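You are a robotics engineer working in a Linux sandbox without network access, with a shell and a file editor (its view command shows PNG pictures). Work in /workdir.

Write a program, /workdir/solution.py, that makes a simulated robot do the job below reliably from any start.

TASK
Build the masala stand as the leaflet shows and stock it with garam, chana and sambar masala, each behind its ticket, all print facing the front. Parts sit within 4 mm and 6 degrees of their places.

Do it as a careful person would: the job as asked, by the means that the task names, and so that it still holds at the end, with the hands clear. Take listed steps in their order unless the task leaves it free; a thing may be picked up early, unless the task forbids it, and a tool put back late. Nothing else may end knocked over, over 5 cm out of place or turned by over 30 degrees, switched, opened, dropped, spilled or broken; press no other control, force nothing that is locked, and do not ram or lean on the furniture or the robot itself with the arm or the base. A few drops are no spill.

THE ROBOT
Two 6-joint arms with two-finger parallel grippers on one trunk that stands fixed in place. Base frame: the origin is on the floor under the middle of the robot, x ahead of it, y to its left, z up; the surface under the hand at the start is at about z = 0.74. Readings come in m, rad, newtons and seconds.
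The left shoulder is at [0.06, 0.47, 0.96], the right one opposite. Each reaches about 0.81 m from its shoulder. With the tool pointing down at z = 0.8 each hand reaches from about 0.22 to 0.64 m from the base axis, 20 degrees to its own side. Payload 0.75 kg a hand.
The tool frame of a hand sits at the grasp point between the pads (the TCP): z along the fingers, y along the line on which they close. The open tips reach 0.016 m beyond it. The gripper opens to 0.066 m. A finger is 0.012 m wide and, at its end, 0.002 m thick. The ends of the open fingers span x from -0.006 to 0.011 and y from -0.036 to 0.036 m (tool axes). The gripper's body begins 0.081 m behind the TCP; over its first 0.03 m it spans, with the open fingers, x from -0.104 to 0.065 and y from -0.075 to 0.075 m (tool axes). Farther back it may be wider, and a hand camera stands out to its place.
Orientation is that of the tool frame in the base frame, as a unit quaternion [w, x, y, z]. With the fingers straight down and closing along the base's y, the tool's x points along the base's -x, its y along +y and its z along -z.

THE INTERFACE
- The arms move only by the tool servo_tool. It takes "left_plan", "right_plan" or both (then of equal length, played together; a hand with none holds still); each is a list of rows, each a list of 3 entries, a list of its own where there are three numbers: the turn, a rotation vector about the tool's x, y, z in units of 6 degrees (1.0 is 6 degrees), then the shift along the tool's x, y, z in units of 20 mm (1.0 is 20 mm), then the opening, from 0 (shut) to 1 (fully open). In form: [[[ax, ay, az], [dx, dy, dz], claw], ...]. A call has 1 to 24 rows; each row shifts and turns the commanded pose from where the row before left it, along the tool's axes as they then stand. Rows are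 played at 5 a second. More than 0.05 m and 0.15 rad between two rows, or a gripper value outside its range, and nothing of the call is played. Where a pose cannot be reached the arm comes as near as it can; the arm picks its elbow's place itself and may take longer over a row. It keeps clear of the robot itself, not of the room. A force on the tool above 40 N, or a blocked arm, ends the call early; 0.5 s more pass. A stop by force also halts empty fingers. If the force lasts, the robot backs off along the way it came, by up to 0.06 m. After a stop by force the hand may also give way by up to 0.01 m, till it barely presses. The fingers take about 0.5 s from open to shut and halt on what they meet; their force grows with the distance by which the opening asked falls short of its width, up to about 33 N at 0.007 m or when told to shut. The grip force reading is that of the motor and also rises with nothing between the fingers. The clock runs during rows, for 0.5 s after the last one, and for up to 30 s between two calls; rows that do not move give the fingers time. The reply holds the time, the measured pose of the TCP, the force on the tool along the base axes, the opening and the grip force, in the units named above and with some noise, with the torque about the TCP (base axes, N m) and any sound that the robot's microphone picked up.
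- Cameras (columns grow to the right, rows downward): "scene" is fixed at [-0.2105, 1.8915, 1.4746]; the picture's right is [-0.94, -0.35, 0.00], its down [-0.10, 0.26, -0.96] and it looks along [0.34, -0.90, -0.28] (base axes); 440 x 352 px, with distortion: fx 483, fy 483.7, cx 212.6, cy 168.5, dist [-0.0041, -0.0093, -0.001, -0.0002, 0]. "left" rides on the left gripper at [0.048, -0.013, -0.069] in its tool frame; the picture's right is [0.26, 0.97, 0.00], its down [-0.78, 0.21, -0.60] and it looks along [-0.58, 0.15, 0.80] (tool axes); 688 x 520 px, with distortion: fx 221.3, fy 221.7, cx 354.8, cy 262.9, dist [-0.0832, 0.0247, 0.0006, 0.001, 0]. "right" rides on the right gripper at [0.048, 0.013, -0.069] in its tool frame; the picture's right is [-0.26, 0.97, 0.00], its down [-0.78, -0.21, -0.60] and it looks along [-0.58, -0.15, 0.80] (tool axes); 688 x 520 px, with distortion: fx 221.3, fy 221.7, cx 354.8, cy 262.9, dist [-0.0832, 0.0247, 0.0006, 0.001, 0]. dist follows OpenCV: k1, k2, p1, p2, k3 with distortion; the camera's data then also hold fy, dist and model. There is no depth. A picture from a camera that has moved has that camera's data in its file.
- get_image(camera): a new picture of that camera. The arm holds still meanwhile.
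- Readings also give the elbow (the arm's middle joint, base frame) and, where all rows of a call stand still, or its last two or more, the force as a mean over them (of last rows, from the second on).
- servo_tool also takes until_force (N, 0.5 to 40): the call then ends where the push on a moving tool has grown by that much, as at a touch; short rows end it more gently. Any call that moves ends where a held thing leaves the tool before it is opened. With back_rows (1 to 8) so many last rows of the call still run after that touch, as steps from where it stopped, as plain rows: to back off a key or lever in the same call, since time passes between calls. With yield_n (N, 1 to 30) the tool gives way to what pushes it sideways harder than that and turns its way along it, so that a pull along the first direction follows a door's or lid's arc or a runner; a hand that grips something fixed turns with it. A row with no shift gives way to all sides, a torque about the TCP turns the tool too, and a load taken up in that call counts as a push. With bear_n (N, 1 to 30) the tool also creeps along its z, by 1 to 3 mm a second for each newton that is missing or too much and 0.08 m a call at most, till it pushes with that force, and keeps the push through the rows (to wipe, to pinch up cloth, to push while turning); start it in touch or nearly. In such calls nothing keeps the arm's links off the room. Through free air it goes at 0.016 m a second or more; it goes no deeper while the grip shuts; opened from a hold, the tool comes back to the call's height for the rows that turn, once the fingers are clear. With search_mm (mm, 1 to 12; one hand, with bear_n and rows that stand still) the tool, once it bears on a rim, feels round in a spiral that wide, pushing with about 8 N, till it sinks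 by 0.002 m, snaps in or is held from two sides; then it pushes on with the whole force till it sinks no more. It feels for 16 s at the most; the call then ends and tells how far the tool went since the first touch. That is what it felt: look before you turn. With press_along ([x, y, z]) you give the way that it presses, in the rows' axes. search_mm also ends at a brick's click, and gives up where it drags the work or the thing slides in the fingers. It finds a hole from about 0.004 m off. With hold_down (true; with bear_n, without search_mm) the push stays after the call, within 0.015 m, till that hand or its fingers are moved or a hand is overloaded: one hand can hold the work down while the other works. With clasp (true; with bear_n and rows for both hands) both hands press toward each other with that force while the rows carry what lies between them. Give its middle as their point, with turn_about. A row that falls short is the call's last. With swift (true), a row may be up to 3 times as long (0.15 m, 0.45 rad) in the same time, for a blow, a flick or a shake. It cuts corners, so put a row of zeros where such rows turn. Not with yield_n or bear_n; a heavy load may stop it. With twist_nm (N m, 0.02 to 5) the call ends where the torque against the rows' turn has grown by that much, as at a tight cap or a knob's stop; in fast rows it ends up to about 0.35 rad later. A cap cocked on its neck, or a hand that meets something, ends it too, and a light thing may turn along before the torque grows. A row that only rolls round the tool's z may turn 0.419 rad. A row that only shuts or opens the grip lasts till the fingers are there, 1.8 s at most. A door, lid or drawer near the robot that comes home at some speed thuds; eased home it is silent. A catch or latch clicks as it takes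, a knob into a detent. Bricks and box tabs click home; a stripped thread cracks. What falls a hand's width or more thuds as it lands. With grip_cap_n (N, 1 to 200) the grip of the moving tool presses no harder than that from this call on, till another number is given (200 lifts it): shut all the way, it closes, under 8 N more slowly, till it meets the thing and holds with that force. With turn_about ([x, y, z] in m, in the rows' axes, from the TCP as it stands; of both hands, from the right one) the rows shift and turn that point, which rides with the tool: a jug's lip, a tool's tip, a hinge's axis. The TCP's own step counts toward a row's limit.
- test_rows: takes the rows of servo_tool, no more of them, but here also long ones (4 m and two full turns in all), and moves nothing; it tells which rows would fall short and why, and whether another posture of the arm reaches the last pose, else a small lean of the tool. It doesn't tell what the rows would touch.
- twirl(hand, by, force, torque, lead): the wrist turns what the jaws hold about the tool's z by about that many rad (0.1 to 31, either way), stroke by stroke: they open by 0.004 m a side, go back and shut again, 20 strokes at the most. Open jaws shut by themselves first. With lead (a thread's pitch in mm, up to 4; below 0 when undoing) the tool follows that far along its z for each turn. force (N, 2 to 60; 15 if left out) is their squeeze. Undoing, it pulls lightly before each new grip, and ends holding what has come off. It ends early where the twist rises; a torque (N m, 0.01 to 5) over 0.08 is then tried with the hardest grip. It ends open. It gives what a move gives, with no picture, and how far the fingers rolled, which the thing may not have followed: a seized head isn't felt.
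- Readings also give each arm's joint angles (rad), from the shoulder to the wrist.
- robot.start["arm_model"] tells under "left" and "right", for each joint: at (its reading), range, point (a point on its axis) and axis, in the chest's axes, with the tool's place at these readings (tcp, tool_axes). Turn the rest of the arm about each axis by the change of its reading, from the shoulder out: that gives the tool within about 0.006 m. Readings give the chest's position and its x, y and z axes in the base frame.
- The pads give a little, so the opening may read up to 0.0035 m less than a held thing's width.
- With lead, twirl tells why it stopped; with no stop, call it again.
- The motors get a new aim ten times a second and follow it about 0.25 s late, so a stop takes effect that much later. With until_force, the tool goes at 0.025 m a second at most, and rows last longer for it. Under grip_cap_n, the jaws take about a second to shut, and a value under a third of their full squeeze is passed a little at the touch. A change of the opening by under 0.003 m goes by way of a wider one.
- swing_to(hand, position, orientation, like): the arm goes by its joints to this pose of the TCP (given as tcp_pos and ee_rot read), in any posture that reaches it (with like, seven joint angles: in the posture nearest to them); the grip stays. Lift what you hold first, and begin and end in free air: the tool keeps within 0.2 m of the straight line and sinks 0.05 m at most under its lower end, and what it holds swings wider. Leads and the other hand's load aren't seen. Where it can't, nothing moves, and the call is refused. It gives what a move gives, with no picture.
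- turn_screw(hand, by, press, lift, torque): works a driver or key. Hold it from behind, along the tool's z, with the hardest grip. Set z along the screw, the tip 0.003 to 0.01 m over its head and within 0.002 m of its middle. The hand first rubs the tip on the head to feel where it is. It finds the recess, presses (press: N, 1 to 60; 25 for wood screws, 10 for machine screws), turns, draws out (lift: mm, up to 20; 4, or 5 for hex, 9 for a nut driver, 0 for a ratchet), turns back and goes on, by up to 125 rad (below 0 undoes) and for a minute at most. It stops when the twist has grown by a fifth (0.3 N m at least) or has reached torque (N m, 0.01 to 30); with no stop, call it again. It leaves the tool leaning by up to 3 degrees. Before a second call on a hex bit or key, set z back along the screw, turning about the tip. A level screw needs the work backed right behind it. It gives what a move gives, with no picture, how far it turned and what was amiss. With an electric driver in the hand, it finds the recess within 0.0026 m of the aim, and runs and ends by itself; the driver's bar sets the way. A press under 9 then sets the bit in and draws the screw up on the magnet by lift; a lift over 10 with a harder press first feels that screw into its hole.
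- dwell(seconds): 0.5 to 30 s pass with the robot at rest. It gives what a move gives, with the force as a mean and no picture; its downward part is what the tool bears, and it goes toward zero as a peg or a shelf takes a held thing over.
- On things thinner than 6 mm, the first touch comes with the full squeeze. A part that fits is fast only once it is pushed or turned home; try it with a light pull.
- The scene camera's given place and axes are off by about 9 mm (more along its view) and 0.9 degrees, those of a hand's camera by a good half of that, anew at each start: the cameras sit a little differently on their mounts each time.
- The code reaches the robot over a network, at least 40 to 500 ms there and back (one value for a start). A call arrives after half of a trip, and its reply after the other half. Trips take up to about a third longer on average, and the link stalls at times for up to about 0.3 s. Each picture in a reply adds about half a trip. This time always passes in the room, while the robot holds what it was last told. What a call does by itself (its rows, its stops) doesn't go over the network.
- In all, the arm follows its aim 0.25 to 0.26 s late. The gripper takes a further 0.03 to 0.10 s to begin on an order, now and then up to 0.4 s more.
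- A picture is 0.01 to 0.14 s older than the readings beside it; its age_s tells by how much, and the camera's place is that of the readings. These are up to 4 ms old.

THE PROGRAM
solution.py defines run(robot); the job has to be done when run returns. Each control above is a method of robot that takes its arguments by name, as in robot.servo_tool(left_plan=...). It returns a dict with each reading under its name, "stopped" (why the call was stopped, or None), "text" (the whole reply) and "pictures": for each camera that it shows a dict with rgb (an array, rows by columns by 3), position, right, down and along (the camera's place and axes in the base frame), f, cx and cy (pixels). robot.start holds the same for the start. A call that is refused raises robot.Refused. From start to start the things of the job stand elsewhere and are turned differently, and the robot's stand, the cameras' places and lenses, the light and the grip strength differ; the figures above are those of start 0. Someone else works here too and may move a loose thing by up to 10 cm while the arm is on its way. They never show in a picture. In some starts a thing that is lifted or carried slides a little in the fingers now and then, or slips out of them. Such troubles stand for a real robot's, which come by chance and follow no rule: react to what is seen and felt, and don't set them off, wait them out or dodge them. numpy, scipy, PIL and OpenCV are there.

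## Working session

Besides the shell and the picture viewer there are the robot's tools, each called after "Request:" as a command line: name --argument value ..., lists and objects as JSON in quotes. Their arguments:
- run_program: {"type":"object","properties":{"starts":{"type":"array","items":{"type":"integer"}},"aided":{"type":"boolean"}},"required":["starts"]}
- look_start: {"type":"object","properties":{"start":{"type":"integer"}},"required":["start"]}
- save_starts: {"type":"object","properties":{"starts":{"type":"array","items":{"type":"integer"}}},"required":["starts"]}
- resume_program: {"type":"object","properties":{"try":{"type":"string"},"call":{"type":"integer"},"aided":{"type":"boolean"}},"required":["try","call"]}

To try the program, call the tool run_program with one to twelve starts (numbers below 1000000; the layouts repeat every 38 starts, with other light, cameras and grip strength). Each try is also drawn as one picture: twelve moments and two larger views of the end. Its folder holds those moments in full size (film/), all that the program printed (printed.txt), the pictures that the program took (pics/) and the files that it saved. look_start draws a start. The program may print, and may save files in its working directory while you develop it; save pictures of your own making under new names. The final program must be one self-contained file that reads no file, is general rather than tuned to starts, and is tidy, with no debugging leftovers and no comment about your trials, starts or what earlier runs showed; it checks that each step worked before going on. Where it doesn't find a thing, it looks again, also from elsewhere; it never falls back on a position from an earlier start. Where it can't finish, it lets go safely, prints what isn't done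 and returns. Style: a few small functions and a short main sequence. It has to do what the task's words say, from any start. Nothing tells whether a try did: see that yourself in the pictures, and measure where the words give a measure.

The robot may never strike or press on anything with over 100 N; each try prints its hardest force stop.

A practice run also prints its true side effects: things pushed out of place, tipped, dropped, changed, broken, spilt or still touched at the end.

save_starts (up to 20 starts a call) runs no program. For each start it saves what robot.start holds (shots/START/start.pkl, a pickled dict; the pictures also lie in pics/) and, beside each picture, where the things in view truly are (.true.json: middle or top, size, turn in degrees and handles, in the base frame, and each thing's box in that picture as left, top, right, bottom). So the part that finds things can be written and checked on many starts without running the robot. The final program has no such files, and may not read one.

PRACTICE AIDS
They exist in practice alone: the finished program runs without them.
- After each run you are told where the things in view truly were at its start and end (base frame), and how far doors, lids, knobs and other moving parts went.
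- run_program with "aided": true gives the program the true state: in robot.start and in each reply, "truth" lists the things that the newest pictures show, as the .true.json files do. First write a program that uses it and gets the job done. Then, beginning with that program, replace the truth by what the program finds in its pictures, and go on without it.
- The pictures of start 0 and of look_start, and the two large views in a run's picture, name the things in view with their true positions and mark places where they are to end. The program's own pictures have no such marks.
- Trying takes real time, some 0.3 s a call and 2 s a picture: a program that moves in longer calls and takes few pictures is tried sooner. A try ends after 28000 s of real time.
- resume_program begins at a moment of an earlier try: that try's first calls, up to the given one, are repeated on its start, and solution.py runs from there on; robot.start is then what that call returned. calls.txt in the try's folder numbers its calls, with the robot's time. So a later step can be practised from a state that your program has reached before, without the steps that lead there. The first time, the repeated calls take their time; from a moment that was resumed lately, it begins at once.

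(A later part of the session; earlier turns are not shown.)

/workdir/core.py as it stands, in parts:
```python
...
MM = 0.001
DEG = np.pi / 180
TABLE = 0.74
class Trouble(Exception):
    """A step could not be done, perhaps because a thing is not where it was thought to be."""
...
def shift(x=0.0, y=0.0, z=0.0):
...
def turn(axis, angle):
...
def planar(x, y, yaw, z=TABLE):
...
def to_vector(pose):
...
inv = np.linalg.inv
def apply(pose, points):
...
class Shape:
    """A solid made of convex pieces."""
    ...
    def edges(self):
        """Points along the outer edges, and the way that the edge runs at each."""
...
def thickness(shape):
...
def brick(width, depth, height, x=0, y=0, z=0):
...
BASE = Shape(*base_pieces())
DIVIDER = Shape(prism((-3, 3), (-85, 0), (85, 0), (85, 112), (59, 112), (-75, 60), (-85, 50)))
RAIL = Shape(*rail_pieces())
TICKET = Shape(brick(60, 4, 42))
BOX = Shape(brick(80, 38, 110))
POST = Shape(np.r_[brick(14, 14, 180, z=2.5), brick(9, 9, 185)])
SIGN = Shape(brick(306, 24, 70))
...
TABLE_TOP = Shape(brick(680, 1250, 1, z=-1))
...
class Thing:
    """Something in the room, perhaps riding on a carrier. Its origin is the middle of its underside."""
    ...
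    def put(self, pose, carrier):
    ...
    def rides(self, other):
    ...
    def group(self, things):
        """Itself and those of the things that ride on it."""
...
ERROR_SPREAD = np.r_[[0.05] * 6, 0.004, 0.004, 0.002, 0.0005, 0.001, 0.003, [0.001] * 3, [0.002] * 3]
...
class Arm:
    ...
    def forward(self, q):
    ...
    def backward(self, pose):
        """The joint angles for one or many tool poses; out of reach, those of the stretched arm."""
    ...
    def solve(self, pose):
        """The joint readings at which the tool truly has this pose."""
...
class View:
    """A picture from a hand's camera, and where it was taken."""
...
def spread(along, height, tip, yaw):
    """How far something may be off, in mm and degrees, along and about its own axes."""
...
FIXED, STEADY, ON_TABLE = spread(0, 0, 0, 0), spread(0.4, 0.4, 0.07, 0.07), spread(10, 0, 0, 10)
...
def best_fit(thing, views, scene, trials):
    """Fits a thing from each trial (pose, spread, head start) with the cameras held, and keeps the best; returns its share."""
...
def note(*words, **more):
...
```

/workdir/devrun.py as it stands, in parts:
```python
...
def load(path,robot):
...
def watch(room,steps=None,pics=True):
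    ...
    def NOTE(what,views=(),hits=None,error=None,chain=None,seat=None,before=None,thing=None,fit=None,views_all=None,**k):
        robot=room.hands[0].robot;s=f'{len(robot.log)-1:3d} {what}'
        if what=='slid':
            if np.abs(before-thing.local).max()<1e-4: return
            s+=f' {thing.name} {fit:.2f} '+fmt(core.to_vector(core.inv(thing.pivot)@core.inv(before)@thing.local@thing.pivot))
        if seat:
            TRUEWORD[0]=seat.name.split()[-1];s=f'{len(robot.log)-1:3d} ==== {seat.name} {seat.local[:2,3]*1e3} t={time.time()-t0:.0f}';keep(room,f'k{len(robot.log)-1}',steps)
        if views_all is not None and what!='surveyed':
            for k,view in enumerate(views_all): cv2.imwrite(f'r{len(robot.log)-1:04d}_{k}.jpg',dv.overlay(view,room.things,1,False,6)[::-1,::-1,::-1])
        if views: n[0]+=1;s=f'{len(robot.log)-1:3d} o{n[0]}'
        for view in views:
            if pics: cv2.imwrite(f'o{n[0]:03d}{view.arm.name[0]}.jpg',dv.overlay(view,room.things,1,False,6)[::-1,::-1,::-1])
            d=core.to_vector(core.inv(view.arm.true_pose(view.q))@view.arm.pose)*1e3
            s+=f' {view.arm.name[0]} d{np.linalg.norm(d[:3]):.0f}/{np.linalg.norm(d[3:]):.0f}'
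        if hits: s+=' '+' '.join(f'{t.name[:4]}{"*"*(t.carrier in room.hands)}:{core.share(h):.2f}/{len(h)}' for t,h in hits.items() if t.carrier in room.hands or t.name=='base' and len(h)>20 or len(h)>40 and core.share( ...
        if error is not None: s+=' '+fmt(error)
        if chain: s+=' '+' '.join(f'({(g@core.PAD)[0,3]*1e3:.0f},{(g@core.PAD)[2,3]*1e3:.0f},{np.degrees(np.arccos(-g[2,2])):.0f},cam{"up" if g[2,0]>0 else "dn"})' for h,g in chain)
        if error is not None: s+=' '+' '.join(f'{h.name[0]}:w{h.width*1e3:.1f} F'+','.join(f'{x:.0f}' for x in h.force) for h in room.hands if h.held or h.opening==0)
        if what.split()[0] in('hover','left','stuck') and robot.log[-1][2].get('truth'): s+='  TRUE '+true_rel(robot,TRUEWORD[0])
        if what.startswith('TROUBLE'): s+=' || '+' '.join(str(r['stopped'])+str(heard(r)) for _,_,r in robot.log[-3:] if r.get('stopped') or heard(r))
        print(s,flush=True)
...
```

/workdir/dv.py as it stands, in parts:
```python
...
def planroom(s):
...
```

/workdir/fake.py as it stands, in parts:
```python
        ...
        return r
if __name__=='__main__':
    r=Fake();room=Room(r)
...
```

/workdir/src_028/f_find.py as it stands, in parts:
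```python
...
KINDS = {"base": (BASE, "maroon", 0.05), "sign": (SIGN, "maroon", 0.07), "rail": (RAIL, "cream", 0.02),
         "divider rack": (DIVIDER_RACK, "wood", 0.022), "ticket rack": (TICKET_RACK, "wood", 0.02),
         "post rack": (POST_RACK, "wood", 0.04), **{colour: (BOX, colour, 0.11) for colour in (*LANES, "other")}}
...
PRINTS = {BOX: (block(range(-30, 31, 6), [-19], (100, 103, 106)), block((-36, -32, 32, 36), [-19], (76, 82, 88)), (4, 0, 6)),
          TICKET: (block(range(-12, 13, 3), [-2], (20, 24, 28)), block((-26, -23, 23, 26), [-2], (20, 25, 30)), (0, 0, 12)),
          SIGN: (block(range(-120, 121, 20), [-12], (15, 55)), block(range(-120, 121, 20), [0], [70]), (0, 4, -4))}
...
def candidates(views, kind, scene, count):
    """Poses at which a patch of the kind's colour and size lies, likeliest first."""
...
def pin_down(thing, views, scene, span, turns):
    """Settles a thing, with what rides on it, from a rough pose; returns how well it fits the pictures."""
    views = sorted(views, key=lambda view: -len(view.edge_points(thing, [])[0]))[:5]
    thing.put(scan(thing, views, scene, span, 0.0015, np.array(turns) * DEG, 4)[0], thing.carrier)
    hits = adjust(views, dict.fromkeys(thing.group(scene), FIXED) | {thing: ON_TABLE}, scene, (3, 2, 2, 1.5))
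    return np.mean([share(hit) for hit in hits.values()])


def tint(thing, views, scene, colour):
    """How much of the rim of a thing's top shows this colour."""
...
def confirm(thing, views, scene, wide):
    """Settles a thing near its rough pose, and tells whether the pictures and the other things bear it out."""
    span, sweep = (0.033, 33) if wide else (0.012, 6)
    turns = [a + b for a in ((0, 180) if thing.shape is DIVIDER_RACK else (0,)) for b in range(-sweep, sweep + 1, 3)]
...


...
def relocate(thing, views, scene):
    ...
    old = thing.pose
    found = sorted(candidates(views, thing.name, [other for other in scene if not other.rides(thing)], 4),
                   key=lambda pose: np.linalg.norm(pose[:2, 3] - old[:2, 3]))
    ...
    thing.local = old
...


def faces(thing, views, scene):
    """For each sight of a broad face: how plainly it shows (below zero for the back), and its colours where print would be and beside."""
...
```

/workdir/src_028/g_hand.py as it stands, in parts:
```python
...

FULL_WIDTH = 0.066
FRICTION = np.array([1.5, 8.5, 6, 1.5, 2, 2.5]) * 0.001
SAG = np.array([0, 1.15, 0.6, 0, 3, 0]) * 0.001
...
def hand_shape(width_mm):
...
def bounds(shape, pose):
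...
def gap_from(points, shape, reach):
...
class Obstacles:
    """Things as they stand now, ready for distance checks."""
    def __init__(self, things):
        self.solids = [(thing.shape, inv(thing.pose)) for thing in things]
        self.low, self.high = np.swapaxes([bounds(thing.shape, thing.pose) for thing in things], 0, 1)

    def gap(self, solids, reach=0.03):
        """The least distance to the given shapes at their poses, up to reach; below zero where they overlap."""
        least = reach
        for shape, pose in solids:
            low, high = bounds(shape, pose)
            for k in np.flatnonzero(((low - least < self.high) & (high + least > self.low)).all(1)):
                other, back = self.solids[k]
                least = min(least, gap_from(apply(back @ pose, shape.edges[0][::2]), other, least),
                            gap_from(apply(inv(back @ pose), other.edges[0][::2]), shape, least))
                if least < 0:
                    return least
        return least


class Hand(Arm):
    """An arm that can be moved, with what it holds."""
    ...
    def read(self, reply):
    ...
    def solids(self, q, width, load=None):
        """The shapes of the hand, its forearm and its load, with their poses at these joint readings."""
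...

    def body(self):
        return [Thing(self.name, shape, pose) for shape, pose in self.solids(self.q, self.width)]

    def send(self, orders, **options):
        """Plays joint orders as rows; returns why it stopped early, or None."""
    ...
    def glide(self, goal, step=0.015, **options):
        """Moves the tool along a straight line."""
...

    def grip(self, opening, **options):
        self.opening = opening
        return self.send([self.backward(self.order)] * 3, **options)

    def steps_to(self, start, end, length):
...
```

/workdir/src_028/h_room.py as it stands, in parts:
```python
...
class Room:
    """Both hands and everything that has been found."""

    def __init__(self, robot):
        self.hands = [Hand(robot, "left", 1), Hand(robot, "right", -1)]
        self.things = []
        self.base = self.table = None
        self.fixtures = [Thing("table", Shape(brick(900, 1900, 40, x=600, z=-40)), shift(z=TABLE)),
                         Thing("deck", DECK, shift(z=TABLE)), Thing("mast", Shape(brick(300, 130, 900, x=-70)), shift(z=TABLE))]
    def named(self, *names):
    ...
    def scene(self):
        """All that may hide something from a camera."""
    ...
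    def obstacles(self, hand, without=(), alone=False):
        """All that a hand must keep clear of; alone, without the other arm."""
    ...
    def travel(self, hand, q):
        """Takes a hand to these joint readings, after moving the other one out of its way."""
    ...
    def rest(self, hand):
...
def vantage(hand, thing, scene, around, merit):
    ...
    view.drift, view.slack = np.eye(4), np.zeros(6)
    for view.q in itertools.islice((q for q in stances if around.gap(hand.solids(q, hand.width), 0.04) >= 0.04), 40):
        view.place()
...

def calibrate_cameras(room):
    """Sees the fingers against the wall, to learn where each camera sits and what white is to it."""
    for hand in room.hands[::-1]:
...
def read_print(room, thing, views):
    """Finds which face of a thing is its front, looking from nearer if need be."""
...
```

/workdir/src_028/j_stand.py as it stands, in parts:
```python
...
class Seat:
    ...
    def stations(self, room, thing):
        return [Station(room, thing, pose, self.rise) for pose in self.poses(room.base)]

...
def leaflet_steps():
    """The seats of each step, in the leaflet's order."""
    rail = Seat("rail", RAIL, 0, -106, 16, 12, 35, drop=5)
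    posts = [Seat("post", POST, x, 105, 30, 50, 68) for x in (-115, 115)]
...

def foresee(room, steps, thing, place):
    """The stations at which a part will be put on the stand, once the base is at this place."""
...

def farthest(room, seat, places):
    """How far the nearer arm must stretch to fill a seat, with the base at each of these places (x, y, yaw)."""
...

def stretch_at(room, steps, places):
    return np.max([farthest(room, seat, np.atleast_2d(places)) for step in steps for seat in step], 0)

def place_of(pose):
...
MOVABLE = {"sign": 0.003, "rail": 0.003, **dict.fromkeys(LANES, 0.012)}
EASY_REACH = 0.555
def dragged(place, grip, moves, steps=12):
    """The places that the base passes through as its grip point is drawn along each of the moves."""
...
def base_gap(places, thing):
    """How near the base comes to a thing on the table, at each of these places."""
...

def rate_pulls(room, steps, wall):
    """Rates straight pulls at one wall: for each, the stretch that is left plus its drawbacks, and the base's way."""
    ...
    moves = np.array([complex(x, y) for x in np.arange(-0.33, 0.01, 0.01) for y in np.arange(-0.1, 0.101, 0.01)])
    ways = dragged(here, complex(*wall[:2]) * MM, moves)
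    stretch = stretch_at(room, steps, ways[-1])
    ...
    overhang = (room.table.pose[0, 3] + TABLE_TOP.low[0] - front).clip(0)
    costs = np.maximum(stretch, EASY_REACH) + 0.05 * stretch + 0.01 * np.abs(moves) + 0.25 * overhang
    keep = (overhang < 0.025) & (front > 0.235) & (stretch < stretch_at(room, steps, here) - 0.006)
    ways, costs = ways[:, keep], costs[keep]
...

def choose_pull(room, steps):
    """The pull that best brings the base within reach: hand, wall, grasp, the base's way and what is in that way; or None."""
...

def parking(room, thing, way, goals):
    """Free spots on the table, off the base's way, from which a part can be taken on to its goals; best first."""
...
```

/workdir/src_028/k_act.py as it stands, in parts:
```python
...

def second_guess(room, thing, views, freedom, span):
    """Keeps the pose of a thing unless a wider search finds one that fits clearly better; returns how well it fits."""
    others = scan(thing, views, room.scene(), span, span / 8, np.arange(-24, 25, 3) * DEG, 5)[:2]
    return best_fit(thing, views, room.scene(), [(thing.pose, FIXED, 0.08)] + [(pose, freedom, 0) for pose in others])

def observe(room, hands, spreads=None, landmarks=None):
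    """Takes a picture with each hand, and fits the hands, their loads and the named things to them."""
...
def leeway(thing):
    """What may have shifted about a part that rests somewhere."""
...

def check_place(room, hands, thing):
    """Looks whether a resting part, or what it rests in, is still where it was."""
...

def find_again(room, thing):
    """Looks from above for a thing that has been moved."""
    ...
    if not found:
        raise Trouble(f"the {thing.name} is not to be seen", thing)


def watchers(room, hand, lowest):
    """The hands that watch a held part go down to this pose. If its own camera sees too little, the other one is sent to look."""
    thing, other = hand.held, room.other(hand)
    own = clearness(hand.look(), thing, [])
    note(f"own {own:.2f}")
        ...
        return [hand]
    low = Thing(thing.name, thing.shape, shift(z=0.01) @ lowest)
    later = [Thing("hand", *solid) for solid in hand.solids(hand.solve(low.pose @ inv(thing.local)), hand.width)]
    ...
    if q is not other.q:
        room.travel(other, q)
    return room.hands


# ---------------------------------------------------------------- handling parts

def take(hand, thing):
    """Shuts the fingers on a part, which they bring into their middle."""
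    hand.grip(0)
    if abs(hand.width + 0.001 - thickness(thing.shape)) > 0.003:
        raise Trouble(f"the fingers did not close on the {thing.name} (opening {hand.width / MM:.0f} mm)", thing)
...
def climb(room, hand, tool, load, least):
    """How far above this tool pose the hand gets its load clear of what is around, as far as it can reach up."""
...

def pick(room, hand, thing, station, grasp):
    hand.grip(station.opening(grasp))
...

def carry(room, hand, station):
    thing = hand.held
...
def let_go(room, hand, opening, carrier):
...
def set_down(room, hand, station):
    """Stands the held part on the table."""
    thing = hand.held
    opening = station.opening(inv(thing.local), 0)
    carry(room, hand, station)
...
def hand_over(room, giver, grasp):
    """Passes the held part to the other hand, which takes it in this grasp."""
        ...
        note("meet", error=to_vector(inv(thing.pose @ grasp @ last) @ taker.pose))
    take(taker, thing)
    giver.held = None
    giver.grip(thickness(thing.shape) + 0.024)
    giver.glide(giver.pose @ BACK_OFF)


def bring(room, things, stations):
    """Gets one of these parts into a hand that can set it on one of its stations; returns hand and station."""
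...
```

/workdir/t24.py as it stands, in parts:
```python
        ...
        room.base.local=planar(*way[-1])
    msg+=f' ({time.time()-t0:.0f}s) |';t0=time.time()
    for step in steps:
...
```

```bash
cd /workdir && python - <<'EOF'
import re
def sub(path, old, new, count=1):
    s=open(path).read()
    assert s.count(old)>=1, (path, old)
    open(path,'w').write(s.replace(old,new) if count==0 else s.replace(old,new,count))
sub('src/g_hand.py','''        self.solids = [(thing.shape, inv(thing.pose)) for thing in things]
''','''        self.solids = [(thing, inv(thing.pose)) for thing in things]
''')
sub('src/g_hand.py','''    def gap(self, solids, reach=0.03):
        """The least distance to the given shapes at their poses, up to reach; below zero where they overlap."""
        least = reach
        for shape, pose in solids:
            low, high = bounds(shape, pose)
            for k in np.flatnonzero(((low - least < self.high) & (high + least > self.low)).all(1)):
                other, back = self.solids[k]
                least = min(least, gap_from(apply(back @ pose, shape.edges[0][::2]), other, least),
                            gap_from(apply(inv(back @ pose), other.edges[0][::2]), shape, least))
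                if least < 0:
                    return least
        return least
''','''    def near(self, solids, reach):
        """The things within reach of the given shapes at their poses, each with its distance; below zero where they overlap."""
        for shape, pose in solids:
            low, high = bounds(shape, pose)
            for k in np.flatnonzero(((low - reach < self.high) & (high + reach > self.low)).all(1)):
                thing, back = self.solids[k]
                gap = min(gap_from(apply(back @ pose, shape.edges[0][::2]), thing.shape, reach),
                          gap_from(apply(inv(back @ pose), thing.shape.edges[0][::2]), shape, reach))
                if gap < reach:
                    yield thing, gap

    def gap(self, solids, reach=0.03):
        return min((gap for _, gap in self.near(solids, reach)), default=reach)

    def clear(self, solids, reach):
        return not any(self.near(solids, reach))
''')
sub('src/g_hand.py','''    def body(self):
''','''    def solids_at(self, tools, width):
        return [solid for tool in tools for solid in self.solids(self.solve(inv(self.drift) @ tool), width)]

    def body(self):
''')
sub('src/g_hand.py','''    def grip(self, opening, **options):
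        self.opening = opening
        return self.send([self.backward(self.order)] * 3, **options)
''','''    def grip(self, opening, squeeze=FULL_SQUEEZE):
        self.opening = opening
        self.send([self.backward(self.order)] * 3, grip_cap_n=squeeze)
''')
sub('src/g_hand.py','FULL_WIDTH = 0.066\n','FULL_WIDTH, FULL_SQUEEZE = 0.066, 200\n')
sub('src/f_find.py','''    """Settles a thing near its rough pose, and tells whether the pictures and the other things bear it out."""''','''    """Settles a thing near its rough pose; returns how well it fits, or 0 unless the pictures and the other things bear it out."""''')
sub('src/f_find.py','''    return pin_down(thing, views, scene, span, turns) > 0.6 and tint(thing, views, scene, KINDS[thing.name][1]) > 0.15 \\
        and Obstacles([other for other in scene if not other.rides(thing)]).gap([(thing.shape, thing.pose)]) > -0.002
''','''    fit = pin_down(thing, views, scene, span, turns)
    overlap = -Obstacles([other for other in scene if not other.rides(thing)]).gap([(thing.shape, thing.pose)])
    return fit * (fit > 0.6 and overlap < 0.002 and tint(thing, views, scene, KINDS[thing.name][1]) > 0.15)
''')
s=open('src/f_find.py').read()
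a=s.index('    found = sorted(candidates(views, thing.name');b=s.index('def faces(')
s=s[:a]+'''    found = [pose for pose in candidates(views, thing.name, [other for other in scene if not other.rides(thing)], 4)
             if np.linalg.norm(pose[:2, 3] - old[:2, 3]) < 0.25]
    for wide in (False, True):
        fits = [(0, old)]
        for pose in [old] + found:
            thing.local = pose @ turn(2, np.pi * (pose[:3, 0] @ old[:3, 0] < 0))
            fits.append((confirm(thing, views, scene, wide), thing.local))
        fit, thing.local = max(fits, key=lambda option: option[0])
        if fit:
            return True
    return False


'''+s[b:]
open('src/f_find.py','w').write(s)
sub('src/h_room.py','''        self.things = []
        self.base = self.table = None
''','''        self.things, self.steps, self.passes = [], leaflet_steps(), {}
        self.base = self.table = None
''')
sub('src/h_room.py','''    """Both hands and everything that has been found."""''','''    """Both hands, everything that has been found, and the steps of the job."""''')
sub('src/h_room.py','''    calibrate_cameras(room)
    above''','''    room.things = []
    for hand in room.hands:
        hand.errors = np.zeros(len(ERROR_SPREAD))
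    calibrate_cameras(room)
    above''')
sub('src/h_room.py','if around.gap(hand.solids(q, hand.width), 0.04) >= 0.04), 40)','if around.clear(hand.solids(q, hand.width), 0.04)), 40)')
EOF
cat > src/i_plan.py <<'EOF'
# ---------------------------------------------------------------- choosing grasps

PAD = shift(0.003, 0, 0.010)
BACK_OFF = shift(z=-0.05)
# Where on its broad face a part may be pinched (x and z in mm), and what speaks against that point.
PINCHES = {BOX: [(0, 95, 0), (-22, 95, 0.2), (22, 95, 0.2), (-25, 60, 0.6), (25, 60, 0.6), (-22, 15, 1), (22, 15, 1), (0, 102, 1)],
           DIVIDER: [(62, 97, 0.1), (35, 86, 0), (5, 75, 0.6), (-35, 60, 1.2), (70, 50, 1.5), (-70, 30, 2), (0, 15, 1)],
           TICKET: [(0, 32, 0), (-16, 32, 0.6), (16, 32, 0.6), (-19, 12, 1), (19, 12, 1)],
           POST: [(0, 172, 0), (0, 140, 0.3), (0, 90, 0.8)],
           RAIL: [(0, 16, 0), (-20, 16, 0.8), (20, 16, 0.8), (-45, 16, 2.5), (45, 16, 2.5), (0, 6, 1)],
           SIGN: [(0, 54, 0), (-20, 54, 1), (20, 54, 1), (0, 16, 1)]}
TILTS = (0, 10, 20, 28, 35, 40, 45, 52, 60, 75, 90, 110, 135, 160)
# How far the fingers open beyond a part, how much of that has to be free (mm), and what speaks against so little.
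OPENINGS = ((24, 24, 0), (12, 12, 0.3), (10, 0, 5))
MEETINGS = np.array([planar(x, y, yaw * DEG, z) @ turn(1, lean * DEG) for x in (0.28, 0.38) for y in (-0.12, 0, 0.12)
                     for z in (1.08, 1.16) for yaw in range(0, 360, 30) for lean in (0, -30, 30)])
LEAN_COST = 2 * np.abs(MEETINGS[:, 2, 0])
HANDOVER_COST, BLOCKER_COST = 3, 8

Access = collections.namedtuple("Access", "cost opening blockers")
Plan = collections.namedtuple("Plan", "cost thing source chain target blockers")


def cheapest(options):
    return min(options, key=lambda option: option[0])


def pinch(x, z, tilt, flip):
    """The tool's pose on a part, with the pads at this point of its broad face."""
    return shift(x * MM, 0, z * MM) @ turn(1, (180 - tilt) * DEG) @ turn(2, flip * np.pi) @ inv(PAD)


@functools.cache
def grasps_on(shape):
    """All tool poses at which the hand can hold a part, and what speaks against each."""
    part, found = Obstacles([Thing("part", shape, np.eye(4))]), []
    tilts = {sign * tilt for tilt in TILTS for sign in (1, -1)}
    for (x, z, cost), tilt, flip, quarter in itertools.product(PINCHES[shape], sorted(tilts), (0, 1), range(1 + (shape is POST))):
        pose = turn(2, quarter * np.pi / 2) @ pinch(x, z, tilt, flip)
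        inside = shape.gaps(apply(pose @ PAD, [(0, 0.4 * thickness(shape), -0.03)])).min() < 0
        if part.clear([(hand_shape(round(thickness(shape) / MM) + 24), pose)], 0.006):
            found.append((pose, cost + abs(tilt) / 90 + inside))
    return tuple(map(np.array, zip(*found)))


class Station:
    """A pose at which a part is taken up or set down. It is reached from rise above, and the part is let go at drop."""

    def __init__(self, room, thing, pose, rise=0.04, drop=0, cost=0):
        self.shape, self.pose, self.rise, self.drop, self.cost = thing.shape, pose, rise, drop, cost
        self.obstacles = Obstacles(room.fixtures + [other for other in room.things if other is not thing])

    def strain(self, hand, grasps, spare=1.0):
        tools = self.pose @ grasps
        return hand.strain(np.array([tools, shift(z=self.rise) @ tools, tools @ BACK_OFF]), spare).max(0) + self.cost

    def access(self, hand, grasp, loose=(), least=0.003):
        """How wide the fingers can open here, and which of the loose parts would first have to be stood aside."""
        tool, width = shift(z=1.3 * self.drop) @ self.pose @ grasp, thickness(self.shape)
        best = Access(np.inf, width + 0.01, [])
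        for spare, free, cost in OPENINGS[self.drop > 0:]:
            if cost < best.cost:
                blockers = list(dict(self.obstacles.near(hand.solids_at([tool, tool @ BACK_OFF], width + free * MM), least)))
                if all(thing in loose for thing in blockers):
                    best = cheapest([best, Access(cost + BLOCKER_COST * len(blockers), width + spare * MM, blockers)])
        return best


def meeting(room, thing, holds):
    """The best pose in the air at which both hands can have the part in these grasps, or None."""
    middle = shift(*-np.mean([(grasp @ PAD)[:3, 3] for grasp in holds.values()], 0))
    poses = MEETINGS @ middle
    costs = LEAN_COST + sum(hand.strain(np.array([poses @ grasp, poses @ grasp @ BACK_OFF])).max(0) for hand, grasp in holds.items())
    around = Obstacles(room.fixtures + [other for other in room.things if other is not thing])
    for k in np.argsort(costs)[:min(12, np.isfinite(costs).sum())]:
        left, right = (hand.solids_at([poses[k] @ holds[hand]], thickness(thing.shape) + 0.024) for hand in room.hands)
        if not Obstacles([Thing("hand", *solid) for solid in left]).clear(right, 0.007):
            return None
        if around.clear([*left, *right, (thing.shape, poses[k])], 0.04):
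            return poses[k]


def handover_costs(room, grasps):
    """For each grasp of the left hand and each of the right one, what it costs to pass the part between them."""
    if grasps.tobytes() not in room.passes:
        pads = (grasps @ PAD)[:, :3, 3]
        poses = MEETINGS[:, None] @ np.array([shift(*-pad) for pad in pads]) @ grasps
        left, right = (np.float32(hand.strain(poses, 1.5) + LEAN_COST[:, None] / 2) for hand in room.hands)
        costs = np.array([(row[:, None] + right).min(0) for row in left.T]) + HANDOVER_COST
        tips, backs = (np.linalg.norm(points[:, None] - points, axis=2) for points in (pads, (grasps @ shift(z=-0.09))[:, :3, 3]))
        room.passes[grasps.tobytes()] = np.float32(np.where((tips > 0.025) & (backs > 0.125), costs + 0.2 / (backs + 0.01), np.inf))
    return room.passes[grasps.tobytes()]


def cheapest_chain(starts, passes, ends):
    """The best sequence of (hand, grasp) with up to three handovers, and its cost."""
    values = [ends]
    for _ in range(3):
        values.append(np.array([(passes + values[-1][1]).min(1), (passes.T + values[-1][0]).min(1)]))
    totals = starts + values
    count, side, k = np.unravel_index(totals.argmin(), totals.shape)
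    chain = [(side, k)]
    for value in values[:count][::-1]:
        side, k = 1 - side, ((passes.T if side else passes)[k] + value[1 - side]).argmin()
        chain.append((side, k))
    return totals.min(), chain


def plan(room, thing, targets, loose=()):
    """The cheapest chain of hands and grasps that takes a part from where it is to one of the target stations."""
    grasps, own = grasps_on(thing.shape)
    held = np.zeros(len(grasps), bool)
    if thing.carrier in room.hands:
        grasps, own, held = np.r_[grasps, [inv(thing.local)]], np.r_[own, 0], np.r_[held, True]
        source, starts = None, np.array([np.where(held & (thing.carrier is hand), 0, np.inf) for hand in room.hands])
    else:
        source = Station(room, thing, thing.pose)
        starts = np.array([source.strain(hand, grasps) + own / 2 for hand in room.hands])
    ends = np.array([[target.strain(hand, grasps, np.where(held, 0.4, 1)[:, None]) + own for hand in room.hands] for target in targets])
    passes, known = handover_costs(room, grasps) + np.float32(own[:, None] + own) / 2, {}
    while True:
        cost, chain = cheapest_chain(starts, passes, ends.min(0))
        if np.isinf(cost):
            return Plan(cost, thing, None, [], None, [])
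        best = ends[:, chain[-1][0], chain[-1][1]].argmin()
        stops = [(source, *chain[0], starts)] * bool(source) + [(targets[best], *chain[-1], ends[best])]
        pairs = [dict(pair) for pair in zip(chain, chain[1:])]
        if fresh := [stop for stop in stops if stop[:3] not in known]:
            station, side, k, costs = fresh[0]
            known[station, side, k] = station.access(room.hands[side], grasps[k], loose, 0.001 if held[k] else 0.003)
            costs[side, k] += known[station, side, k].cost
        elif bad := next((pair for pair in pairs if meeting(room, thing, {room.hands[i]: grasps[pair[i]] for i in pair}) is None), None):
            passes[bad[0], bad[1]] = np.inf
        else:
            blockers = [blocker for stop in stops for blocker in known[stop[:3]].blockers]
            return Plan(cost, thing, source, [(room.hands[side], grasps[k]) for side, k in chain], targets[best], blockers)


def swings(box):
    """Ways to get the open fingers slantwise around one end of a box and swing it round: slant, the tool's pose, and the swing in steps."""
    for slant, end, side, pivot in itertools.product((15, 25, 33, 40, 46), (0, np.pi), (1, -1), (-0.04, 0)):
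        hook, angle = 12 - slant / 8, -side * slant * DEG
        span = thickness(BOX) / np.cos(angle) + hook * MM * abs(np.tan(angle))
        frame = box.pose @ turn(2, end)
        corner = frame @ shift(BOX.high[0], side * BOX.high[1]) @ turn(2, angle) @ shift(y=-side * span / 2)
        moves = [frame @ shift(pivot) @ turn(2, -side * max(slant, 28) * DEG * part) @ inv(frame @ shift(pivot)) for part in np.linspace(0, 1, 5)]
        for z, tilt, flip in itertools.product((55, 75, 95), (40, 50, 60, 70, 80), (0, 1)):
            yield slant / 8 + z / 100 + 20 * pivot, corner @ pinch(6 - hook, z, -tilt, flip), np.array(moves)


def choose_swing(room, box):
    """Hand, tool pose and swing for a box that stands too far off for a square grasp; or None."""
    options = []
    for (cost, tool, moves), hand in itertools.product(swings(box), room.hands):
        tools = np.array([tool @ BACK_OFF, *(moves @ tool), moves[-1] @ tool @ BACK_OFF])
        options.append((cost + hand.strain(tools, 0.3).max(), hand, tools, moves))
    for cost, hand, tools, moves in sorted(options, key=lambda option: option[0]):
        if np.isfinite(cost) and Obstacles([box]).clear(hand.solids_at(tools[:2], FULL_WIDTH), 0.001) and \
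                room.obstacles(hand, [box], alone=True).clear([(BOX, shift(z=0.01) @ pose) for pose in moves[1:] @ box.pose] + hand.solids_at(tools, FULL_WIDTH), 0.004):
            return hand, inv(box.pose) @ tools[1], inv(box.pose) @ moves @ box.pose


EOF
python - <<'EOF'
def sub(path, old, new, count=1):
    s=open(path).read()
    assert s.count(old)>=1, (path, old)
    open(path,'w').write(s.replace(old,new) if count==0 else s.replace(old,new,count))
p='/workdir/src/j_stand.py'
sub(p,'return [Station(room, thing, pose, self.rise) for pose','return [Station(room, thing, pose, self.rise, self.drop) for pose')
sub(p,'12, 35, drop=5)','12, 35, drop=7)')
s=open(p).read()
a=s.index('def foresee(');b=s.index('def farthest(')
s=s[:a]+'''def foresee(room, thing, place):
    """The room as it will be when a part is due, with the base at this place; and the part's seat."""
    later = copy.copy(room)
    later.base = Thing("base", BASE, planar(*place))
    later.things = [later.base] + [other for other in room.things if other is not thing and not other.rides(room.base)]
    for step in room.steps:
        for seat in step:
            if seat.name == thing.name and not seat.part:
                return later, seat
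        later.things = [other for other in later.things if other.carrier is later.base or other.name not in [seat.name for seat in step]]
        later.things += [Thing(seat.name, seat.shape, seat.local, later.base) for seat in step]


'''+s[b:]
a=s.index('def parking(')
s=s[:a]+'''def free_spots(room, thing, zones):
    """Spots on the table where a part fits, off the zones and no two alike; and how much room it has at each."""
    low, high = thing.shape.low, thing.shape.high
    spots = np.array([planar(x, y, yaw * DEG) for x in np.arange(0.24, 0.7, 0.02) for y in np.arange(-0.8, 0.8, 0.015) for yaw in range(0, 180, 15)])
    outline = np.array([(x, y, 0, 1) for x in np.linspace(low[0], high[0], int(high[0] / 0.015) + 2) for y in (low[1], high[1])]).T
    points = np.swapaxes(spots @ outline, 1, 2)
    gaps = 0.01 + (TABLE_TOP.high[:2] - np.abs(points @ inv(room.table.pose).T)[..., :2]).min((1, 2))
    for shape, pose in [(other.shape, other.pose) for other in room.things if other is not thing and not other.carrier] + zones:
        local = (points @ inv(pose).T)[..., :2]
        gaps = np.minimum(gaps, np.maximum(local - shape.high[:2], shape.low[:2] - local).max(2).min(1))
        spots, points, gaps = (values[gaps > 0.015] for values in (spots, points, gaps))
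    merits, kept = gaps.clip(0, 0.06) - 0.02 * np.abs(spots[:, 0, 3] - 0.42), []
    while len(kept) < 200 and np.isfinite(merits).any():
        kept.append(best := merits.argmax())
        merits[(np.linalg.norm(spots[:, :2, 3] - spots[best, :2, 3], axis=1) < 0.04) & (np.abs(spots[:, :2, 0] @ spots[best, :2, 0]) > 0.9)] = -np.inf
    return np.r_[spots[kept], spots[kept] @ turn(2, np.pi)], np.tile(gaps[kept].clip(0, 0.06), 2)


def parking(room, thing, zones, place):
    """Stations on the table at which a part can wait until it is due, the base being at this place by then."""
    spots, gaps = free_spots(room, thing, zones + [(BASE, planar(*place) @ shift(y=-0.06))])
    later, seat = foresee(room, thing, place)
    goals, here = seat.stations(later, thing), Station(room, thing, thing.pose)
    grasps = grasps_on(thing.shape)[0][grasps_on(thing.shape)[1] < 0.8]
    there, onward = [], []
    for hand in room.hands:
        strain = hand.strain(spots[:, None] @ grasps)
        there.append((strain + here.strain(hand, grasps)).min(1))
        onward.append(np.minimum(strain + np.min([goal.strain(hand, grasps) for goal in goals], 0), strain + 5).min(1))
    costs = np.min(there, 0).clip(0, 6) + np.min(onward, 0) - 80 * gaps
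    stations = []
    for k in np.argsort(costs)[:40]:
        cost = plan(later, Thing(thing.name, thing.shape, spots[k]), goals).cost
        stations.append(Station(room, thing, spots[k], cost=min(cost, 30) - 80 * gaps[k]))
        if sum(station.cost < 10 for station in stations) == 12:
            break
    if not stations:
        raise Trouble(f"there is no room to stand the {thing.name} aside")
    return stations


'''
s=s.replace('def stretch_at(room, steps, places)','def stretch_at(room, places)').replace('for step in steps for seat in step], 0)','for step in room.steps for seat in step], 0)')
s=s.replace('stretch_at(room, steps, ','stretch_at(room, ').replace('rate_pulls(room, steps, wall)','rate_pulls(room, wall)').replace('choose_pull(room, steps)','choose_pull(room)')
s=s.replace('''    ways = dragged(here''','''    slant = np.abs(np.cos(np.angle(moves) - here[2] - wall[4] * DEG))
    ways = dragged(here''')
s=s.replace('+ 0.25 * overhang\n','+ 0.25 * overhang + 0.002 * slant\n')
s=s.replace('(stretch < stretch_at(room, here) - 0.006)\n','(stretch < stretch_at(room, here) - 0.006) & ((slant < 0.7) | (wall[3] > 30))\n')
s=s.replace('''        if Obstacles([room.base]).gap([(shape, shift(z=0.004) @ room.base.pose @ grasp)]) > 0 and \\
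                all(around.gap([(shape, pose @ grasp)]) > 0.008 for pose in [room.base.pose] + [planar(*place) for place in way]):''','''        if Obstacles([room.base]).clear([(shape, shift(z=0.004) @ room.base.pose @ grasp)], 0.0001) and \\
                around.clear([(shape, pose @ grasp) for pose in [room.base.pose] + [planar(*place) for place in way]], 0.008):''')
open(p,'w').write(s)

p='/workdir/src/k_act.py'
s=open(p).read()
a=s.index('    thing, other = hand.held, room.other(hand)\n    own');b=s.index('    low = Thing(thing.name')
s=s[:a]+'    thing, other = hand.held, room.other(hand)\n'+s[b:]
s=s.replace('''def watchers(room, hand, lowest):
    """The hands that watch a held part go down to this pose. If its own camera sees too little, the other one is sent to look."""''','''def send_witness(room, hand, lowest):
    """Sends the other hand to where its camera sees the held part go down to this pose."""''')
s=s.replace('''        room.travel(other, q)
    return room.hands
''','''        room.travel(other, q)
''')
s=s.replace('[(thing.pose, FIXED, 0.08)]','[(thing.pose, FIXED, 0.16 / (1 + len(views)) + 0.03)]')
s=s.replace('''        raise Trouble(f"the {thing.name} is not to be seen", thing)
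''','''        raise Trouble(f"the {thing.name} is not to be seen", thing)
    if thing.shape in PRINTS:
        read_print(room, thing, views)
''')
s=s.replace('''def take(hand, thing):
    """Shuts the fingers on a part, which they bring into their middle."""
    hand.grip(0)
''','''def firmest(thing):
    """The hardest that a part may be squeezed, by one hand or by both together."""
    return 26 if thing.shape is BOX else FULL_SQUEEZE


def take(hand, thing, squeeze):
    """Shuts the fingers on a part, which they bring into their middle."""
    hand.grip(0, squeeze)
''')
s=s.replace('''    while rise < 0.16 and around.gap([(load[0].shape, shift(z=rise) @ tool @ load[1])]) < 0.025 \\''','''    while rise < 0.16 and not around.clear([(load[0].shape, shift(z=rise) @ tool @ load[1])], 0.025) \\''')
a=s.index('def pick(');b=s.index('def carry(')
s=s[:a]+'''def reach_for(room, hand, thing, grasp, opening):
    """Brings the open fingers around a resting part."""
    hand.grip(opening)
    room.travel(hand, hand.solve(thing.pose @ grasp @ BACK_OFF))
    check_place(room, [hand], thing)
    for back in (0.03, 0.022, 0):
        hand.glide(thing.pose @ grasp @ shift(z=-back), 0.008)
    check_place(room, [hand], thing)
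    if np.linalg.norm((inv(thing.pose @ grasp) @ hand.pose)[:3, 3]) > 0.002:
        hand.glide(thing.pose @ grasp)
    note("at grasp", error=to_vector(inv(thing.pose @ grasp) @ hand.pose))


def pick(room, hand, thing, station, grasp):
    reach_for(room, hand, thing, grasp, station.access(hand, grasp).opening)
    take(hand, thing, firmest(thing))
    hand.glide(shift(z=climb(room, hand, hand.pose, (thing, thing.local), station.rise)) @ hand.pose)


def swing(room, box):
    """Turns a box on the table till one end points to the arm; returns whether there is a way to."""
    if not (choice := choose_swing(room, box)):
        return False
    hand, grasp, moves = choice
    reach_for(room, hand, box, grasp, FULL_WIDTH)
    hand.grip(0, 10)
    note("hooked", error=to_vector(inv(box.pose @ grasp) @ hand.pose))
    hand.follow(hand.solve(inv(hand.drift) @ box.pose @ moves[1:] @ grasp), free=False)
    note("swung", error=to_vector(inv(box.pose @ moves[-1] @ grasp) @ hand.pose))
    box.local = box.pose @ moves[-1]
    hand.grip(FULL_WIDTH)
    hand.glide(hand.pose @ BACK_OFF)
    find_again(room, box)
    return True


'''+s[b:]
s=s.replace('opening = station.opening(inv(thing.local), 0)','opening = station.access(hand, inv(thing.local), least=0.001).opening')
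s=s.replace('''    take(taker, thing)
    giver.held = None
    giver.grip(thickness(thing.shape) + 0.024)
''','''    giver.grip(0, firmest(thing) / 2)
    take(taker, thing, firmest(thing) / 2)
    giver.held = None
    giver.grip(thickness(thing.shape) + 0.024)
    taker.grip(0, firmest(thing))
''')
a=s.index('def bring(')
s=s[:a]+'''def bring(room, things, stations, loose=()):
    """Gets one of these parts into a hand that can set it on one of its stations; returns hand and station."""
    for _ in range(10):
        held = [thing for thing in things if thing.carrier in room.hands]
        best = cheapest(plan(room, thing, stations(thing), () if held else loose) for thing in held or things)
        note(f"plan {best.cost:.1f} " + best.thing.name + " " + "".join(hand.name[0] for hand, _ in best.chain) + "".join(" !" + thing.name for thing in best.blockers), chain=best.chain)
        if best.blockers:
            tools = best.source.pose @ best.chain[0][1], best.target.pose @ best.chain[-1][1]
            zones = [(HAND_ROOM, planar(*apply(tool, (0, 0, -back))[:2], 0)) for tool in tools for back in (0, 0.12, 0.24)]
            persist(room, park, best.blockers[0], zones)
        elif best.source:
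            pick(room, best.chain[0][0], best.thing, best.source, best.chain[0][1])
        elif len(best.chain) > 1:
            hand_over(room, best.chain[0][0], best.chain[1][1])
        elif best.chain:
            return best.chain[0][0], best.target
        elif held and loose:
            park(room, held[0], [])
        elif held or not any(swing(room, thing) for thing in things if thing.shape is BOX and not thing.carrier):
            break
    raise Trouble(f"no way is found to bring the {things[0].name}")


def park(room, thing, zones, place=None):
    """Stands a part aside, off the zones, till it is due on the base at this place."""
    stations = parking(room, thing, zones, place_of(room.base.pose) if place is None else place)
    set_down(room, *bring(room, [thing], lambda _: stations))


def pull(room, hand, wall, grasp, way):
    """Pinches a wall of the base and slides the base along the way, for as long as the grip holds and nothing is in the way."""
    base, opening, lag = room.base, wall[3] * MM + 0.02, np.zeros(3)
    hand.grip(opening)
    room.travel(hand, hand.solve(shift(z=0.05) @ base.pose @ grasp))
    check_place(room, [hand], base)
    hand.glide(shift(z=0.012) @ base.pose @ grasp)
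    check_place(room, [hand], base)
    hand.glide(shift(z=-0.004) @ base.pose @ grasp, 0.004, free=False)
    hand.grip(0)
    for last, place in zip([place_of(base.pose), *way], [*way, way[-1]]):
        goal, start, before = planar(*place) @ grasp, hand.pose, base.pose
        places = np.array([place_of(before), place_of(planar(*place) @ inv(planar(*last)) @ before)])
        gaps = [base_gap(places, thing) for thing in room.things if thing is not base and not thing.carrier]
        if any(then < min(0, now - 0.001) for now, then in gaps):
            note("in the way")
            break
        stopped = hand.glide(shift(*lag) @ shift(z=-0.003) @ goal, 0.006, free=False)
        base.local = planar(*place_of(hand.pose @ inv(start) @ before))
        observe(room, [hand], leeway(base))
        second_guess(room, base, [hand.view], ON_TABLE, 0.024)
        lag = (lag + 0.5 * (goal - base.pose @ grasp)[:3, 3] * (1, 1, 0)).clip(-0.025, 0.025)
        note("pulled", error=to_vector(inv(planar(*place)) @ base.pose))
        if stopped or hand.width < 0.006 or np.linalg.norm((hand.pose - base.pose @ grasp)[:2, 3]) > 0.015:
            break
    hand.glide(hand.pose, free=False)
    hand.grip(opening)
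    hand.glide(shift(z=0.05) @ hand.pose)
    find_again(room, base)


'''
s=s.replace('''# ---------------------------------------------------------------- handling parts
''','''# ---------------------------------------------------------------- handling parts

HAND_ROOM = Shape(brick(170, 170, 1))

''')
open(p,'w').write(s)
EOF
cat > src/l_seat.py <<'EOF'
# ---------------------------------------------------------------- seating parts

def sweep(hand, goal, top, bottom, size):
    """Lowers the held part from one height over its goal to another, swaying it so that it finds its way in."""
    phase = np.arange(1, 23) / 22 * 2 * np.pi
    sways = size * np.c_[0.8 * np.sin(phase), np.sin(3 * phase)]
    poses = [goal @ shift(x, y, z) @ inv(hand.held.local) for (x, y), z in zip(sways, np.interp(phase, (0, 1, 5), (top, top, bottom)))]
    hand.follow(hand.solve(inv(hand.drift) @ np.array(poses)), free=False)


def lower(room, hand, seat):
    """Lowers the held part into its seat in short steps, looking and swaying it where it catches."""
    thing, base = hand.held, room.base
    goal = lambda height: seat.goal(base, thing.pose) @ shift(x=seat.lead * (height > seat.depth - 0.008))
    error = lambda height=0: (inv(goal(height)) @ thing.pose)[:3, 3]
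    look = lambda: observe(room, room.hands, {seat.bearer.part: spread(0.5, 0, 0, 0.2)} if seat.bearer else {}, base.group(room.things))
    for height in (seat.depth + 0.013, seat.depth + 0.007):
        hand.glide(goal(height) @ shift(z=height) @ inv(thing.local), 0.004)
    look()
    note("hover", error=to_vector(inv(goal(0)) @ thing.pose))
    stuck, bias = 0, 0.5 * error(height) * (1, 1, 0)
    while stuck < 5:
        height = error()[2]
        if height < max(seat.drop + 0.002, 0.0045 * (stuck > 0)):
            return
        target = max(height - (0.007 if stuck else 0.009), seat.drop - 0.001 if seat.drop else -0.003)
        if stuck:
            sweep(hand, goal(height) @ shift(*-bias), height + 0.001, target, 0.002 + 0.0005 * stuck)
        else:
            hand.glide(goal(height) @ shift(*-bias) @ shift(z=target) @ inv(thing.local), 0.003, free=False)
        note("sweep" if stuck else "down", error=to_vector(inv(goal(0)) @ thing.pose), bias=bias)
        stuck = stuck + 1 if error()[2] > height - 0.003 else 0
        if stuck:
            look()
            note("stuck", error=to_vector(inv(goal(0)) @ thing.pose))
        miss = error(height) - (0, 0, target)
        bias = (bias + 0.5 * (miss - miss.clip(-0.001, 0.001)) * (1, 1, not stuck)).clip(-0.006, 0.006)
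    hand.glide(shift(z=seat.rise + 0.005 - height) @ hand.pose)
    raise Trouble(f"the {thing.name} does not go in")


def check_seated(room, seat, thing):
    """Looks where a part that was let go has come to rest."""
    observe(room, room.hands, landmarks=[other for other in room.base.group(room.things) if other is not thing])
    goal = seat.goal(room.base, thing.pose)
    loose = spread(3, 3, 3, 3)
    trials = [(goal, spread(1.5, 0, 0, 1), 0.1), (goal, loose, 0), (thing.pose, loose, 0)]
    fit = best_fit(thing, [hand.view for hand in room.hands], room.scene(), trials)
    middle = shift(z=thing.shape.high[2] / 2)
    error = to_vector(inv(goal @ middle) @ thing.pose @ middle)
    note(f"left {fit:.2f}", error=error)
    if fit < 0.4 or np.linalg.norm(error[:3]) > 0.0038 or np.linalg.norm(error[3:]) > 5.5 * DEG:
        raise Trouble(f"the {thing.name} does not sit in its place")


def fill(room, seat):
    """Brings a part to its seat and sets it in."""
    taken = [other.part for step in room.steps for other in step]
    spare = [thing for thing in room.named(seat.name) if thing not in taken]
    loose = [thing for thing in room.named(*MOVABLE) if not thing.carrier]
    hand, station = bring(room, [thing for thing in spare if thing.carrier is room.base] or spare, lambda thing: seat.stations(room, thing), loose)
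    thing, opening = hand.held, station.access(hand, inv(hand.held.local), least=0.001).opening
    carry(room, hand, station)
    send_witness(room, hand, station.pose)
    check_place(room, room.hands, room.base)
    note("above", error=to_vector(inv(seat.goal(room.base, thing.pose)) @ thing.pose))
    lower(room, hand, seat)
    let_go(room, hand, opening, room.base)
    check_seated(room, seat, thing)
    seat.part = thing


EOF
cat > src/m_job.py <<'EOF'
# ---------------------------------------------------------------- the job

def recover(room, thing):
    """Draws empty hands back from what they are near, and looks for a thing that has gone astray."""
    for hand in room.hands:
        if not hand.held and not room.obstacles(hand).clear(hand.solids(hand.q, hand.width), 0.02):
            hand.grip(min(max(hand.opening, hand.width + 0.02), FULL_WIDTH))
            hand.glide(hand.pose @ BACK_OFF)
    if thing and thing.carrier not in room.hands:
        if not thing.carrier and thing.pose[2, 3] > TABLE + 0.001:
            thing.carrier, thing.local = thing.rested
        find_again(room, [*leeway(thing)][-1])


def persist(room, step, *arguments):
    """Does a step, and starts it over after a fresh look when something goes wrong."""
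    trouble = None
    for _ in range(5):
        try:
            if trouble:
                recover(room, trouble.thing)
            return step(room, *arguments)
        except Trouble as newest:
            note("TROUBLE " + str(newest))
            trouble = newest
    raise trouble


def place_base(room):
    """Draws the base to where the arms reach all its seats, clearing its way first."""
    for _ in range(6):
        choice = stretch_at(room, place_of(room.base.pose)) > EASY_REACH + 0.015 and choose_pull(room)
        note(f"stretch {stretch_at(room, place_of(room.base.pose))[0]:.3f}")
        if not choice:
            return
        hand, wall, grasp, way, loose = choice
        note(f"pull {hand.name} {wall} to {way[-1].round(3).tolist()} {stretch_at(room, way[-1])[0]:.3f} {[thing.name for thing in loose]}")
        for thing in loose:
            persist(room, park, thing, [(BASE, planar(*place)) for place in way[::-3]], way[-1])
        pull(room, hand, wall, grasp, way)


def build(room):
    for step in room.steps:
        for seat in sorted(step, key=lambda seat: -farthest(room, seat, place_of(room.base.pose)[None])[0]):
            if not seat.part:
                note("seat", seat=seat)
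                persist(room, fill, seat)


def withdraw(room):
    """Sets down what the hands still hold, and takes them clear."""
    for hand in sorted(room.hands, key=lambda hand: not hand.held):
        try:
            if hand.held:
                persist(room, park, hand.held, [])
            persist(room, Room.rest, hand)
        except (Trouble, hand.robot.Refused) as trouble:
            print(f"The {hand.name} hand is not clear: {trouble}.")


def run(robot):
    room = Room(robot)
    note("start", room=room)
    try:
        for step in (survey, place_base, build):
            persist(room, step)
    except (Trouble, robot.Refused) as trouble:
        missing = [seat.name for step in room.steps for seat in step if not seat.part]
        print(f"Stopped because {trouble}. Not in place: {', '.join(missing)}.")
    withdraw(room)
EOF
sh build.sh; python -c "import core"
cat > t31.py <<'EOF'
"""whole job on a kinematic fake: real planning and routes, no pictures"""
from dv import *
import core,sys,traceback
from fake import Fake
def go(s,verbose=False):
    room=planroom(s);robot=room.hands[0].robot;out=[];t0=time.time()
    pic=robot.start['pictures']
    for h in room.hands: h.view=View(h,pic[h.name],.066)
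    def NOTE(what,chain=None,seat=None,**k):
        w=what.split()
        if verbose: print(what,seat and seat.name,f'{time.time()-t0:.0f}',flush=True)
        if w[0]=='plan' and not any(h.held for h in room.hands): out.append(('' if SEAT[0]==' '.join(x for x in w[2:] if x in SEAT[0].split()) else w[2]+':')+''.join(x for x in w[3:] if x!='ticket')+(f'({w[1]})' if float(w[1])>12 else ''))
        if w[0] in('TROUBLE','swung','in'): out.append('['+what+']')
        if w[0]=='stretch': out.append(w[1])
        if w[0]=='witness' and float(w[1])<1.2: out.append('w'+w[1])
        if seat:
            if seat.name!=SEAT[0] and seat.name in('rail','post','sign','divider') or SEAT[0]=='rail': out.append('|'+seat.name[0].upper())
            SEAT[0]=seat.name
    SEAT=[''];core.NOTE=NOTE
    for n in('observe','check_place','find_again','second_guess'): setattr(core,n,lambda *a,**k:None)
    def follow(h,path,free=True,**k):
        assert all(np.isfinite(q).all() for q in path)
        h.q=path[-1];h.order=h.forward(h.q)
    Hand.follow=follow
    def grip(h,o,sq=0): h.opening=o;h.width=o or .02
    Hand.grip=grip
    def take(h,t,sq):
        h.width=thickness(t.shape)
        if not isinstance(t.carrier,Hand): t.rested=t.carrier,t.local
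        t.put(t.pose,h);h.held=t
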